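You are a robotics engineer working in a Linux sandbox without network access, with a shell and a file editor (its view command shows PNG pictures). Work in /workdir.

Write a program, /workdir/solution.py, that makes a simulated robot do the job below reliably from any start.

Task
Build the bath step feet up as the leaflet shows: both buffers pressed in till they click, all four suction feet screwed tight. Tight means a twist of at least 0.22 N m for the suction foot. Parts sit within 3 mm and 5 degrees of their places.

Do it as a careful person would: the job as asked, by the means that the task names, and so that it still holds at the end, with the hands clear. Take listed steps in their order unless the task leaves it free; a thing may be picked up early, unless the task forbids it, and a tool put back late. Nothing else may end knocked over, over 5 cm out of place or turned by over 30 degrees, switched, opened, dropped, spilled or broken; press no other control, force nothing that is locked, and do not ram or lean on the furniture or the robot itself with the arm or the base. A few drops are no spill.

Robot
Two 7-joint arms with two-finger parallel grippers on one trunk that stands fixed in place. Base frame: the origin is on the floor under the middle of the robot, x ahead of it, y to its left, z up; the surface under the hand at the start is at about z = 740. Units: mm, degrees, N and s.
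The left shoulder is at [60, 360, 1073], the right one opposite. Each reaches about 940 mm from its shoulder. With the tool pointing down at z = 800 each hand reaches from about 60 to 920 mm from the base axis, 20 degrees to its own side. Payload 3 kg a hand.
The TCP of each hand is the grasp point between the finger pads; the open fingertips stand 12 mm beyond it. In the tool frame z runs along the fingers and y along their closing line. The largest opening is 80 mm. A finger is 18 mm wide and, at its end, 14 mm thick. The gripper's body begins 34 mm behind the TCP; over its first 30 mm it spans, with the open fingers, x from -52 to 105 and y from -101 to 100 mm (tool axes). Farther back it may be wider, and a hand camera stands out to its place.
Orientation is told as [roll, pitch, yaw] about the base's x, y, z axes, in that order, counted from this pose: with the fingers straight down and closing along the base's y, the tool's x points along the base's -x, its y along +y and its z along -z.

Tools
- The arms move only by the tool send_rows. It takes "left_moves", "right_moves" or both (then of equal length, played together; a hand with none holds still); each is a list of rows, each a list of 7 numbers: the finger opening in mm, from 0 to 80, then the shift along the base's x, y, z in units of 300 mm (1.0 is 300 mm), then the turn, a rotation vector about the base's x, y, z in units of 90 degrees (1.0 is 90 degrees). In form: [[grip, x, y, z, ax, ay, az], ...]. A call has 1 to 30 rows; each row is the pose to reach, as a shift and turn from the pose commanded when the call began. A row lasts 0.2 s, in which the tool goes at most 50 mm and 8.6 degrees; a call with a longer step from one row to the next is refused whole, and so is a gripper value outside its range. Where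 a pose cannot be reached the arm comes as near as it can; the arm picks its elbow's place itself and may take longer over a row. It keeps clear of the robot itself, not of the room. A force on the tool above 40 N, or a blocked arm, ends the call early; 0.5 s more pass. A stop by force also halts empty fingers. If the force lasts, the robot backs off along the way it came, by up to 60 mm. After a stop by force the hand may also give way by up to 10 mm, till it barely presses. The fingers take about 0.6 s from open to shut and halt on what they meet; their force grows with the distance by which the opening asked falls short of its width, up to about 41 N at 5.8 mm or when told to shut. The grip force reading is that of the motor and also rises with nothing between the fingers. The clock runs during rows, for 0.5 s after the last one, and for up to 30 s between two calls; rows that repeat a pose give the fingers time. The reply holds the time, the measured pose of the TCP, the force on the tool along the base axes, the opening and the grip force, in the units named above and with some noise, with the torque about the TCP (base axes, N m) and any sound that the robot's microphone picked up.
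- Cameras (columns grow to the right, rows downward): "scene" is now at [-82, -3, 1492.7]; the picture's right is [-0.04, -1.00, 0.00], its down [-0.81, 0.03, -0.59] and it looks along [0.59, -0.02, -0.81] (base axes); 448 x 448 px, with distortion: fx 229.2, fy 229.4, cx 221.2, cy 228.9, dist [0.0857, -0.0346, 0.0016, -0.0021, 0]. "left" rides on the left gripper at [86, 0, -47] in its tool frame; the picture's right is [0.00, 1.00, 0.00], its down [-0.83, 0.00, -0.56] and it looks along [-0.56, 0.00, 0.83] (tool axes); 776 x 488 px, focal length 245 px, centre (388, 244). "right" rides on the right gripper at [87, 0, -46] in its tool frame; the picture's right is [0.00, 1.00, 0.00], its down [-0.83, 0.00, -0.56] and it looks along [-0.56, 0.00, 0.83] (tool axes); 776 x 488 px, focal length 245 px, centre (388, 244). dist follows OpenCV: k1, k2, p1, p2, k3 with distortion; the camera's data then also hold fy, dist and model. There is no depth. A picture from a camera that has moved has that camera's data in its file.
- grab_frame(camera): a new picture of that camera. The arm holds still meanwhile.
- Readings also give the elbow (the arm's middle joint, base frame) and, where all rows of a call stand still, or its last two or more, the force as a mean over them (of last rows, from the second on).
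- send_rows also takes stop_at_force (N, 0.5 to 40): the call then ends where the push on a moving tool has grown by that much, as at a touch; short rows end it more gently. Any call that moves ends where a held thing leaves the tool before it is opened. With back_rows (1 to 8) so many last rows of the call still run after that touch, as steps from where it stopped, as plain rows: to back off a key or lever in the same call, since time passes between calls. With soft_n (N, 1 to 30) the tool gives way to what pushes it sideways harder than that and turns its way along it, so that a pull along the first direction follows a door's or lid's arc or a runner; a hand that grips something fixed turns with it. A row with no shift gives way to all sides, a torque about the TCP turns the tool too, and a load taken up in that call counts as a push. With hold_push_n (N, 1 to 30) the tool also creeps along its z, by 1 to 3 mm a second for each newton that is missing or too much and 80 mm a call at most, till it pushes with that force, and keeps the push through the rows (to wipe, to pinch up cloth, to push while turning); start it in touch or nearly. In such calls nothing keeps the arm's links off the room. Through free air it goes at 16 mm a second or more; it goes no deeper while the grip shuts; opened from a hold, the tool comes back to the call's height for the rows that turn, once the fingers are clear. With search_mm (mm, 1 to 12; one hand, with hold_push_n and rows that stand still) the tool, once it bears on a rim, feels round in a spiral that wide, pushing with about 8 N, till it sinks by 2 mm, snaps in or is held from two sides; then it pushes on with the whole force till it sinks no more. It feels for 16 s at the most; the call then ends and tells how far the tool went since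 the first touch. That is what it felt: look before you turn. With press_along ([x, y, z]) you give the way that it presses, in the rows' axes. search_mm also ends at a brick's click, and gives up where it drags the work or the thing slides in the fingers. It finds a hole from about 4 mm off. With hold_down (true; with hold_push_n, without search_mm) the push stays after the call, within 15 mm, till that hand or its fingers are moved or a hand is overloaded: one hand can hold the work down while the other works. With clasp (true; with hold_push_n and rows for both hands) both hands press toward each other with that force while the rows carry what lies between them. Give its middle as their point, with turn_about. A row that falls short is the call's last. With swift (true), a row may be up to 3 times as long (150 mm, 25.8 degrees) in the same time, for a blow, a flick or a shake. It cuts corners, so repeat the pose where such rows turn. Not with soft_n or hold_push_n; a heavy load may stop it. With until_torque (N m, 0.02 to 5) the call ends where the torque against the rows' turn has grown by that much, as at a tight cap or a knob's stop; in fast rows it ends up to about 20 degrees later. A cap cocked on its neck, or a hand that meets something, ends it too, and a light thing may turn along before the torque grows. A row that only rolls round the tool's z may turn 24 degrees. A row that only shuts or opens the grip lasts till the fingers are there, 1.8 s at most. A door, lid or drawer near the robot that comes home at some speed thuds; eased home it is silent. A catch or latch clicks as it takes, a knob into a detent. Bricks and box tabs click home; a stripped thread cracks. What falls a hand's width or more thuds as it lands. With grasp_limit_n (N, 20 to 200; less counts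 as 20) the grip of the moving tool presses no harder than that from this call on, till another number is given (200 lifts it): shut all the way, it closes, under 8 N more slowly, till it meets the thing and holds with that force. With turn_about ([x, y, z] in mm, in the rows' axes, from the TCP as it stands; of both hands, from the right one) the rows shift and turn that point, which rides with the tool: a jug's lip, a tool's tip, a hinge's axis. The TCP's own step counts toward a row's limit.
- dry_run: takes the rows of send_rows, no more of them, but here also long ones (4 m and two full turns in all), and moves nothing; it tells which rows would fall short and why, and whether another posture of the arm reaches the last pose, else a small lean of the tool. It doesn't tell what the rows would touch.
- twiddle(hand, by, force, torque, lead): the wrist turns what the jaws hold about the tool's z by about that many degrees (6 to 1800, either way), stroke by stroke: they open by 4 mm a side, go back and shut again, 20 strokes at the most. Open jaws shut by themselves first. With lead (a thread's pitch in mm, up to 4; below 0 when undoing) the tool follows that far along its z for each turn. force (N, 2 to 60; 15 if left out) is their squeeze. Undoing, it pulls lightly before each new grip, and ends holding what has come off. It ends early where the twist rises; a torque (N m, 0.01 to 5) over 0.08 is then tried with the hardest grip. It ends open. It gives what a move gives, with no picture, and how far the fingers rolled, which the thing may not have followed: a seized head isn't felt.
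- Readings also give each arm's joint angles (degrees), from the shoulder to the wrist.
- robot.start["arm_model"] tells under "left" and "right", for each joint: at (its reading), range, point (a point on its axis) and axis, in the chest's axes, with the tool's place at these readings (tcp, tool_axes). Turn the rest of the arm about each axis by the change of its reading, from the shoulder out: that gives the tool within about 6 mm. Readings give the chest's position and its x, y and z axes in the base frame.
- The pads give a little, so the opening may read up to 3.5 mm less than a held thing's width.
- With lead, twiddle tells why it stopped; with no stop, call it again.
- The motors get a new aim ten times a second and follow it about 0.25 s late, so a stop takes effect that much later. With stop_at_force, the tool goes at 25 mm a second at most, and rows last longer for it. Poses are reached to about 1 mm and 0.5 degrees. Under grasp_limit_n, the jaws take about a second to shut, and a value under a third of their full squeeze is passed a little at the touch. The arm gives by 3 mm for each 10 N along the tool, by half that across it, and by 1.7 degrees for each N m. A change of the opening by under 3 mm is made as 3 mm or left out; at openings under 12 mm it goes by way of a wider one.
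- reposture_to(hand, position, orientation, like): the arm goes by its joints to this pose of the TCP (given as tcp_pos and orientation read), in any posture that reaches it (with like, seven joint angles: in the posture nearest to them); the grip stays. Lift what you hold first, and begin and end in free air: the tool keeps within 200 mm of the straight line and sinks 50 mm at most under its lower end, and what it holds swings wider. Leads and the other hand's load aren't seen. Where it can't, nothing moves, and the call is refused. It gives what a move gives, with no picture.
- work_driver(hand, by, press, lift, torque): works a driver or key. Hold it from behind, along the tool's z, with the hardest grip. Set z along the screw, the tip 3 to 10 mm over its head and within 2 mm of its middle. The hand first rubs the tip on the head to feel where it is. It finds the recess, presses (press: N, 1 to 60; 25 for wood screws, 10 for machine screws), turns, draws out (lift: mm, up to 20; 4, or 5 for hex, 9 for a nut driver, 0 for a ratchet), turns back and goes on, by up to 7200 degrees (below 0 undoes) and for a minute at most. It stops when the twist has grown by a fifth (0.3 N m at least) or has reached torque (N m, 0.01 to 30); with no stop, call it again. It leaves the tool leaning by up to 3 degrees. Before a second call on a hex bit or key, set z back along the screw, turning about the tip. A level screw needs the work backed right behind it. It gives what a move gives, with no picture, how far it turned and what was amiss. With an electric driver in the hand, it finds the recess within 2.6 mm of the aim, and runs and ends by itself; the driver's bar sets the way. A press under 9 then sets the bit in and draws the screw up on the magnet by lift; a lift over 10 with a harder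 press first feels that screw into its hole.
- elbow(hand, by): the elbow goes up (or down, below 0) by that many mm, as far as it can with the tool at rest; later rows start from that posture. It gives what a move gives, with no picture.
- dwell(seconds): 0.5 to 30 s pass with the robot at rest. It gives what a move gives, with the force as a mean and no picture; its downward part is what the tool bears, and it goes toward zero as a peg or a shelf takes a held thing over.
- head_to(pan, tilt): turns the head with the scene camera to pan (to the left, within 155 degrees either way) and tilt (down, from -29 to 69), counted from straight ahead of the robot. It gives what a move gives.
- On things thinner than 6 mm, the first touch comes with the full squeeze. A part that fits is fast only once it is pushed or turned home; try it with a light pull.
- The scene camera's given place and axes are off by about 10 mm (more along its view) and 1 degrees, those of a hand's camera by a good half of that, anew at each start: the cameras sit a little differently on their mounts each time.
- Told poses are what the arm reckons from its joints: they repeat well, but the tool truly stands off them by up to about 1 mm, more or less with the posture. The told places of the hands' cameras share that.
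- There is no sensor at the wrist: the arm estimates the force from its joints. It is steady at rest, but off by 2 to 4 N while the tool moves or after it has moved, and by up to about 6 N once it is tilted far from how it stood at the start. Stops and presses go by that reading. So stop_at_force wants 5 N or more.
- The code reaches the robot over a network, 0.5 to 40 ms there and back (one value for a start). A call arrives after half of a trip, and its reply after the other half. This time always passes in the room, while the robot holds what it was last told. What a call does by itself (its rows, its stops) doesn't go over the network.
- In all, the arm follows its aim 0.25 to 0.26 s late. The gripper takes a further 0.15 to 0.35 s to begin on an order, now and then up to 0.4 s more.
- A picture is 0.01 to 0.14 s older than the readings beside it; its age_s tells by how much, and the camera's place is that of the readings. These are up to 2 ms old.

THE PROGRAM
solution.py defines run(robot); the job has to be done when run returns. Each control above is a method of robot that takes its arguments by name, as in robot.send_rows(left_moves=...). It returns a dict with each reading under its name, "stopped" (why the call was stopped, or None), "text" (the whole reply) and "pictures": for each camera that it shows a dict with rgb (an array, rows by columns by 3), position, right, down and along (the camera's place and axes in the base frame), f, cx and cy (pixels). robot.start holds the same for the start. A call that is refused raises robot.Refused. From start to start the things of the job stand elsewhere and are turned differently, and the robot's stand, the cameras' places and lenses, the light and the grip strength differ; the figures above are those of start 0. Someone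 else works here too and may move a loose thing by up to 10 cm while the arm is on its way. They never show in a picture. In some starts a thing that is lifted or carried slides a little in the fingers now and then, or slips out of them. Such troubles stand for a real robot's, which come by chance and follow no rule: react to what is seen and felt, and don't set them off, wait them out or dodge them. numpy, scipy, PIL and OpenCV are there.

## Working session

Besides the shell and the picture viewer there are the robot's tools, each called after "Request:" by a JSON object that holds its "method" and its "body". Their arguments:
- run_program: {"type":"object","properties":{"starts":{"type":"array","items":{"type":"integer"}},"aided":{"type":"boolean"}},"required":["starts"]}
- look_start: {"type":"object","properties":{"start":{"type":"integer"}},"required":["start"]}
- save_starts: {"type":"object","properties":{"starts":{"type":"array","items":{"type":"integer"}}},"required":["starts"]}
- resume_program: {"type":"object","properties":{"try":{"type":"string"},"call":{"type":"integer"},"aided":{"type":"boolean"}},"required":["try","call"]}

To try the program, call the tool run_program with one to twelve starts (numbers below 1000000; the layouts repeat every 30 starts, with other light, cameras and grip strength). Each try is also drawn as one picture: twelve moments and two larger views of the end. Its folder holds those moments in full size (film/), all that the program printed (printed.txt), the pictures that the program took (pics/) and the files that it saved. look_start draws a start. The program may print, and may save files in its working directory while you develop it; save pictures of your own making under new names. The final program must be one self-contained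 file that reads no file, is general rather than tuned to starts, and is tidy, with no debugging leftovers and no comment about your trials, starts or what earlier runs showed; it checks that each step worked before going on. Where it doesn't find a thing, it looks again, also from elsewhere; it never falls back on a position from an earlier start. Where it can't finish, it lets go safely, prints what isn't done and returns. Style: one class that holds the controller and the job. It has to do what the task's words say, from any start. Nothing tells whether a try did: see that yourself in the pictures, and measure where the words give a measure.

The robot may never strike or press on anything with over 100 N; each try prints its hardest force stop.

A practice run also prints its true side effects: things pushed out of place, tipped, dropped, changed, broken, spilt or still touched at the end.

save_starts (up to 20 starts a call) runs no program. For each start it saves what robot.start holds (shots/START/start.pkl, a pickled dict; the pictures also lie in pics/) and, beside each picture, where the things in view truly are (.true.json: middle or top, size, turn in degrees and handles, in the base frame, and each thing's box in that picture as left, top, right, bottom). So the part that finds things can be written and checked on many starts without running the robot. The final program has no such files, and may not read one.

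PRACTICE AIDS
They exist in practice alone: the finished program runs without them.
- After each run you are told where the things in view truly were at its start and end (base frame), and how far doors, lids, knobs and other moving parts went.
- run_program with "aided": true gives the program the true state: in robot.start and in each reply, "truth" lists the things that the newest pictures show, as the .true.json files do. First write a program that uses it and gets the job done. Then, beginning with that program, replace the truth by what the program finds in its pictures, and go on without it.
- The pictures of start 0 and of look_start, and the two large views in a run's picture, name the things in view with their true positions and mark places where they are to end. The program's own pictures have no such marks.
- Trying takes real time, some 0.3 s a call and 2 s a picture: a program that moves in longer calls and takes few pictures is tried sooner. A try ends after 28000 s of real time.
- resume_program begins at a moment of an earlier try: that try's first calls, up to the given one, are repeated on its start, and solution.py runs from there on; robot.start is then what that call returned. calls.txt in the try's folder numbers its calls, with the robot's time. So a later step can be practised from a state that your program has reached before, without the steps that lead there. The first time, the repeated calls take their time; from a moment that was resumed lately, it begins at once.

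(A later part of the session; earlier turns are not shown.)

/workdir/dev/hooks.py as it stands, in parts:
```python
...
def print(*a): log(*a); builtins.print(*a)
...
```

View /workdir/dev/retry029.png

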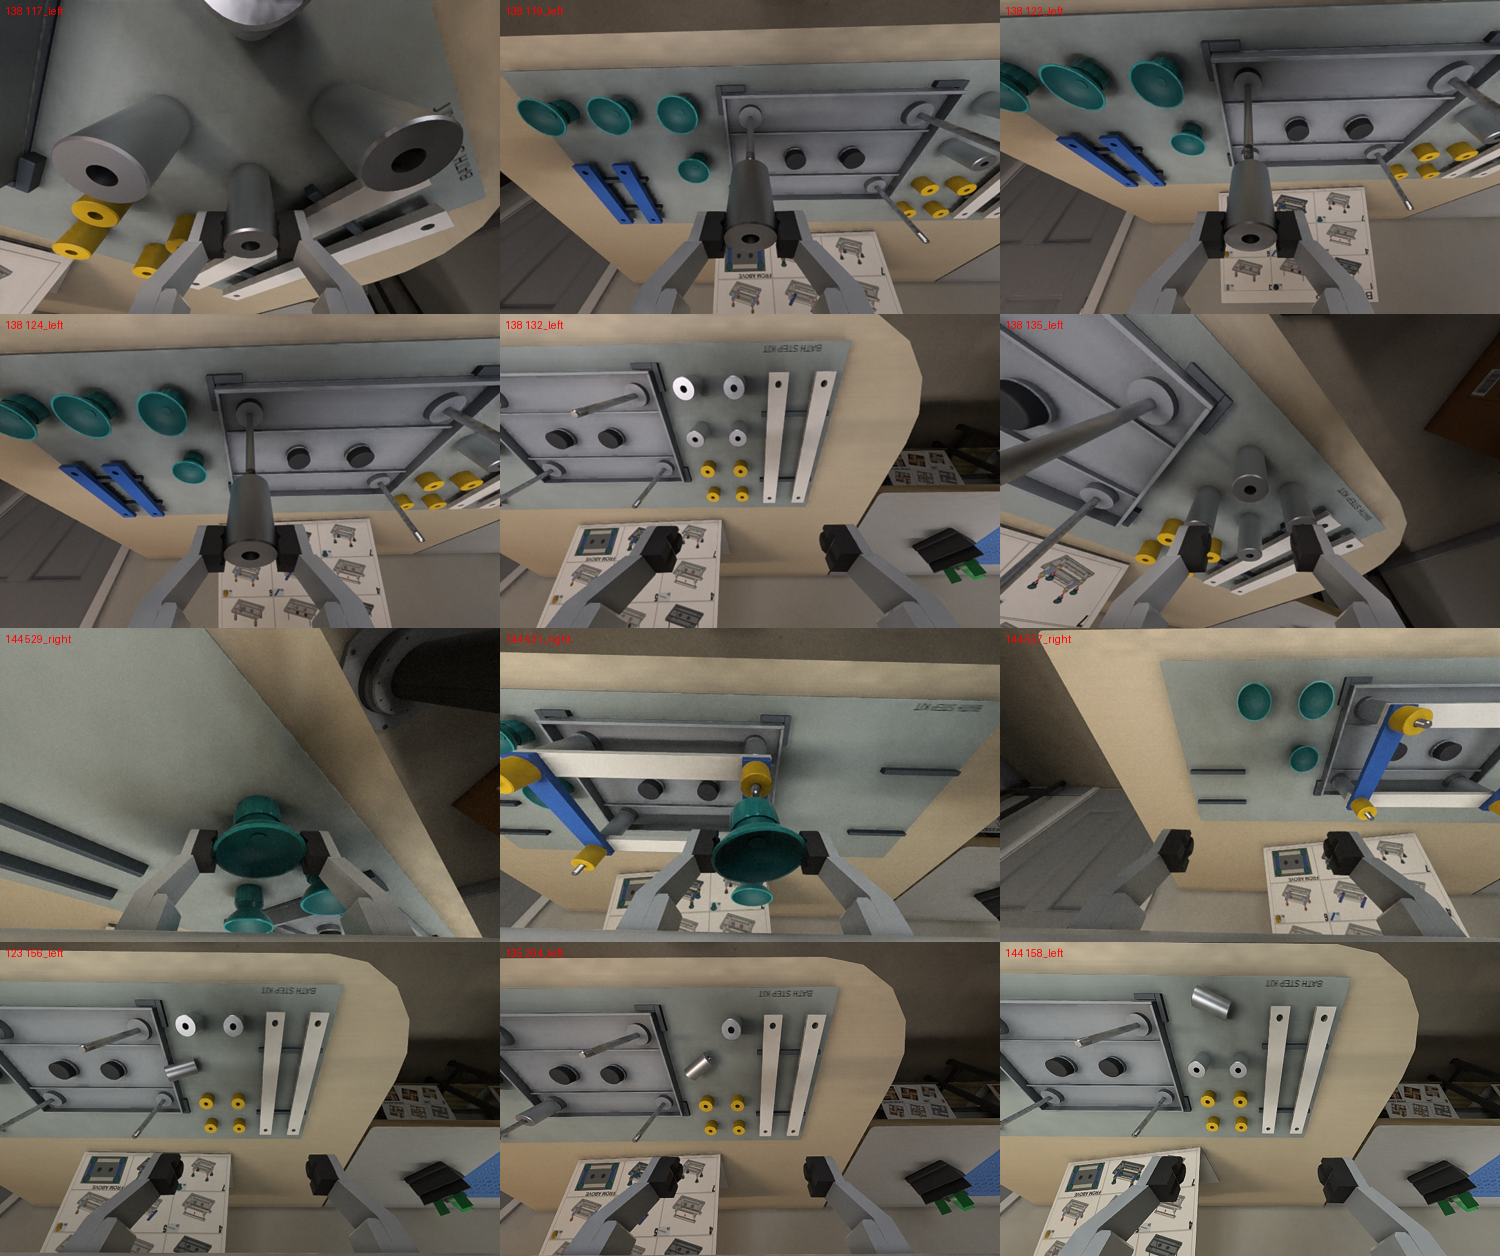

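```bash
cd /workdir && cmp solution.py dev/final.py && cat > solution.py <<'E'
def run(robot):
    print("\n".join(l[:300] for l in robot.start["text"].splitlines() if not l.startswith(("right_", "chest", "head"))))
    print("stopped:", robot.start["stopped"])
E
```

```text
(no output)
```

Request:
{"method": "resume_program", "body": {"try": "029_start138", "call": 105, "aided": true}}

```text
start 138: the program ran to its end; ended at 164 s after 0 calls; force stops 0; side effects: none; picture: runs/030_start138/film.png
truly, at the start (base frame, mm): leg tube middle [480.0, 160.0, 777.0], turned -90.0 degrees; spacer middle [630.0, 160.0, 764.0], turned -90.0 degrees; leg tube middle [480.0, 225.0, 777.0], turned -90.0 degrees; spacer middle [630.0, 225.0, 764.0], turned -90.0 degrees; leg tube middle [550.0, 160.0, 777.0], turned -90.0 degrees; spacer middle [700.0, 160.0, 764.0], turned -90.0 degrees; leg tube middle [550.0, 225.0, 777.0], turned -90.0 degrees; spacer middle [700.0, 225.0, 764.0], turned -90.0 degrees; long brace middle [595.0, 353.0, 766.0], turned 0.0 degrees; cross brace middle [650.0, -377.0, 766.0], turned 0.0 degrees; long brace middle [595.0, 287.0, 766.0], turned 0.0 degrees; cross brace middle [650.0, -443.0, 766.0], turned 0.0 degrees; suction foot middle [480.0, -250.0, 769.0], turned -90.0 degrees; suction foot middle [480.0, -335.0, 769.0], turned -90.0 degrees; suction foot middle [570.0, -250.0, 769.0], turned -90.0 degrees; suction foot middle [480.0, -420.0, 769.0], turned -90.0 degrees
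truly, at the end (base frame, mm): leg tube middle [480.0, 160.0, 777.0], turned -90.0 degrees; spacer middle [630.0, 160.0, 764.0], turned -90.0 degrees; leg tube middle [480.0, 225.0, 777.0], turned -90.0 degrees; spacer middle [630.0, 225.0, 764.0], turned -90.0 degrees; leg tube middle [550.0, 160.0, 777.0], turned -90.0 degrees; spacer middle [700.0, 160.0, 764.0], turned -90.0 degrees; leg tube middle [490.0, -161.0, 894.0], turned -134.0 degrees; spacer middle [700.0, 225.0, 764.0], turned -90.0 degrees; long brace middle [595.0, 353.0, 766.0], turned 0.0 degrees; cross brace middle [650.0, -377.0, 766.0], turned 0.0 degrees; long brace middle [595.0, 287.0, 766.0], turned 0.0 degrees; cross brace middle [650.0, -443.0, 766.0], turned 0.0 degrees; suction foot middle [480.0, -250.0, 769.0], turned -90.0 degrees; suction foot middle [480.0, -335.0, 769.0], turned -90.0 degrees; suction foot middle [570.0, -250.0, 769.0], turned -90.0 degrees; suction foot middle [480.0, -420.0, 769.0], turned -90.0 degrees
clock: 164.2
left_tcp_pos: [484.0, -160.7, 916.8]
left_orientation: [0.4, -16.8, -0.2]
left_ft_force: [-1.0, 3.4, 14.1]
left_wrist_torque: [0.0, 0.4, 0.0]
left_opening: 26.6
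left_grip_force: 25.7
left_joint angles: [53.6, 27.6, -1.0, 106.5, -21.7, 37.8, 69.0]
left_elbow: [191.1, 184.0, 1315.0]
left joints allow a turn about the tool's z of: [300.0, -90.0]
stopped: None
```

Request:
{"method": "resume_program", "body": {"try": "029_start138", "call": 106, "aided": true}}

```text
start 138: the program ran to its end; ended at 168 s after 0 calls; force stops 0; side effects: none; picture: runs/031_start138/film.png
truly, at the start (base frame, mm): leg tube middle [480.0, 160.0, 777.0], turned -90.0 degrees; spacer middle [630.0, 160.0, 764.0], turned -90.0 degrees; leg tube middle [480.0, 225.0, 777.0], turned -90.0 degrees; spacer middle [630.0, 225.0, 764.0], turned -90.0 degrees; leg tube middle [550.0, 160.0, 777.0], turned -90.0 degrees; spacer middle [700.0, 160.0, 764.0], turned -90.0 degrees; leg tube middle [550.0, 225.0, 777.0], turned -90.0 degrees; spacer middle [700.0, 225.0, 764.0], turned -90.0 degrees; long brace middle [595.0, 353.0, 766.0], turned 0.0 degrees; cross brace middle [650.0, -377.0, 766.0], turned 0.0 degrees; long brace middle [595.0, 287.0, 766.0], turned 0.0 degrees; cross brace middle [650.0, -443.0, 766.0], turned 0.0 degrees; suction foot middle [480.0, -250.0, 769.0], turned -90.0 degrees; suction foot middle [480.0, -335.0, 769.0], turned -90.0 degrees; suction foot middle [570.0, -250.0, 769.0], turned -90.0 degrees; suction foot middle [480.0, -420.0, 769.0], turned -90.0 degrees
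truly, at the end (base frame, mm): leg tube middle [480.0, 160.0, 777.0], turned -90.0 degrees; spacer middle [630.0, 160.0, 764.0], turned -90.0 degrees; leg tube middle [480.0, 225.0, 777.0], turned -90.0 degrees; spacer middle [630.0, 225.0, 764.0], turned -90.0 degrees; leg tube middle [550.0, 160.0, 777.0], turned -90.0 degrees; spacer middle [700.0, 160.0, 764.0], turned -90.0 degrees; leg tube middle [550.0, 227.0, 796.0], turned -90.0 degrees; spacer middle [700.0, 225.0, 764.0], turned -90.0 degrees; long brace middle [595.0, 353.0, 766.0], turned 0.0 degrees; cross brace middle [650.0, -377.0, 766.0], turned 0.0 degrees; long brace middle [595.0, 287.0, 766.0], turned 0.0 degrees; cross brace middle [650.0, -443.0, 766.0], turned 0.0 degrees; suction foot middle [480.0, -250.0, 769.0], turned -90.0 degrees; suction foot middle [480.0, -335.0, 769.0], turned -90.0 degrees; suction foot middle [570.0, -250.0, 769.0], turned -90.0 degrees; suction foot middle [480.0, -420.0, 769.0], turned -90.0 degrees
clock: 167.5
left_tcp_pos: [550.5, 227.7, 820.0]
left_orientation: [0.0, 0.2, 45.0]
left_ft_force: [-0.5, 0.1, 2.0]
left_wrist_torque: [0.11, 0.03, 0.09]
left_opening: 26.6
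left_grip_force: 25.7
left_joint angles: [25.9, 20.3, -9.8, 135.3, 8.4, 25.0, 54.0]
left_elbow: [233.1, 291.0, 1341.0]
left joints allow a turn about the tool's z of: [310.0, -100.0]
stopped: None
```

```bash
cd /workdir && cp dev/final.py solution.py && cmp solution.py runs/029_start138/solution.py && echo "final solution.py restored"
```

```text
final solution.py restored
```

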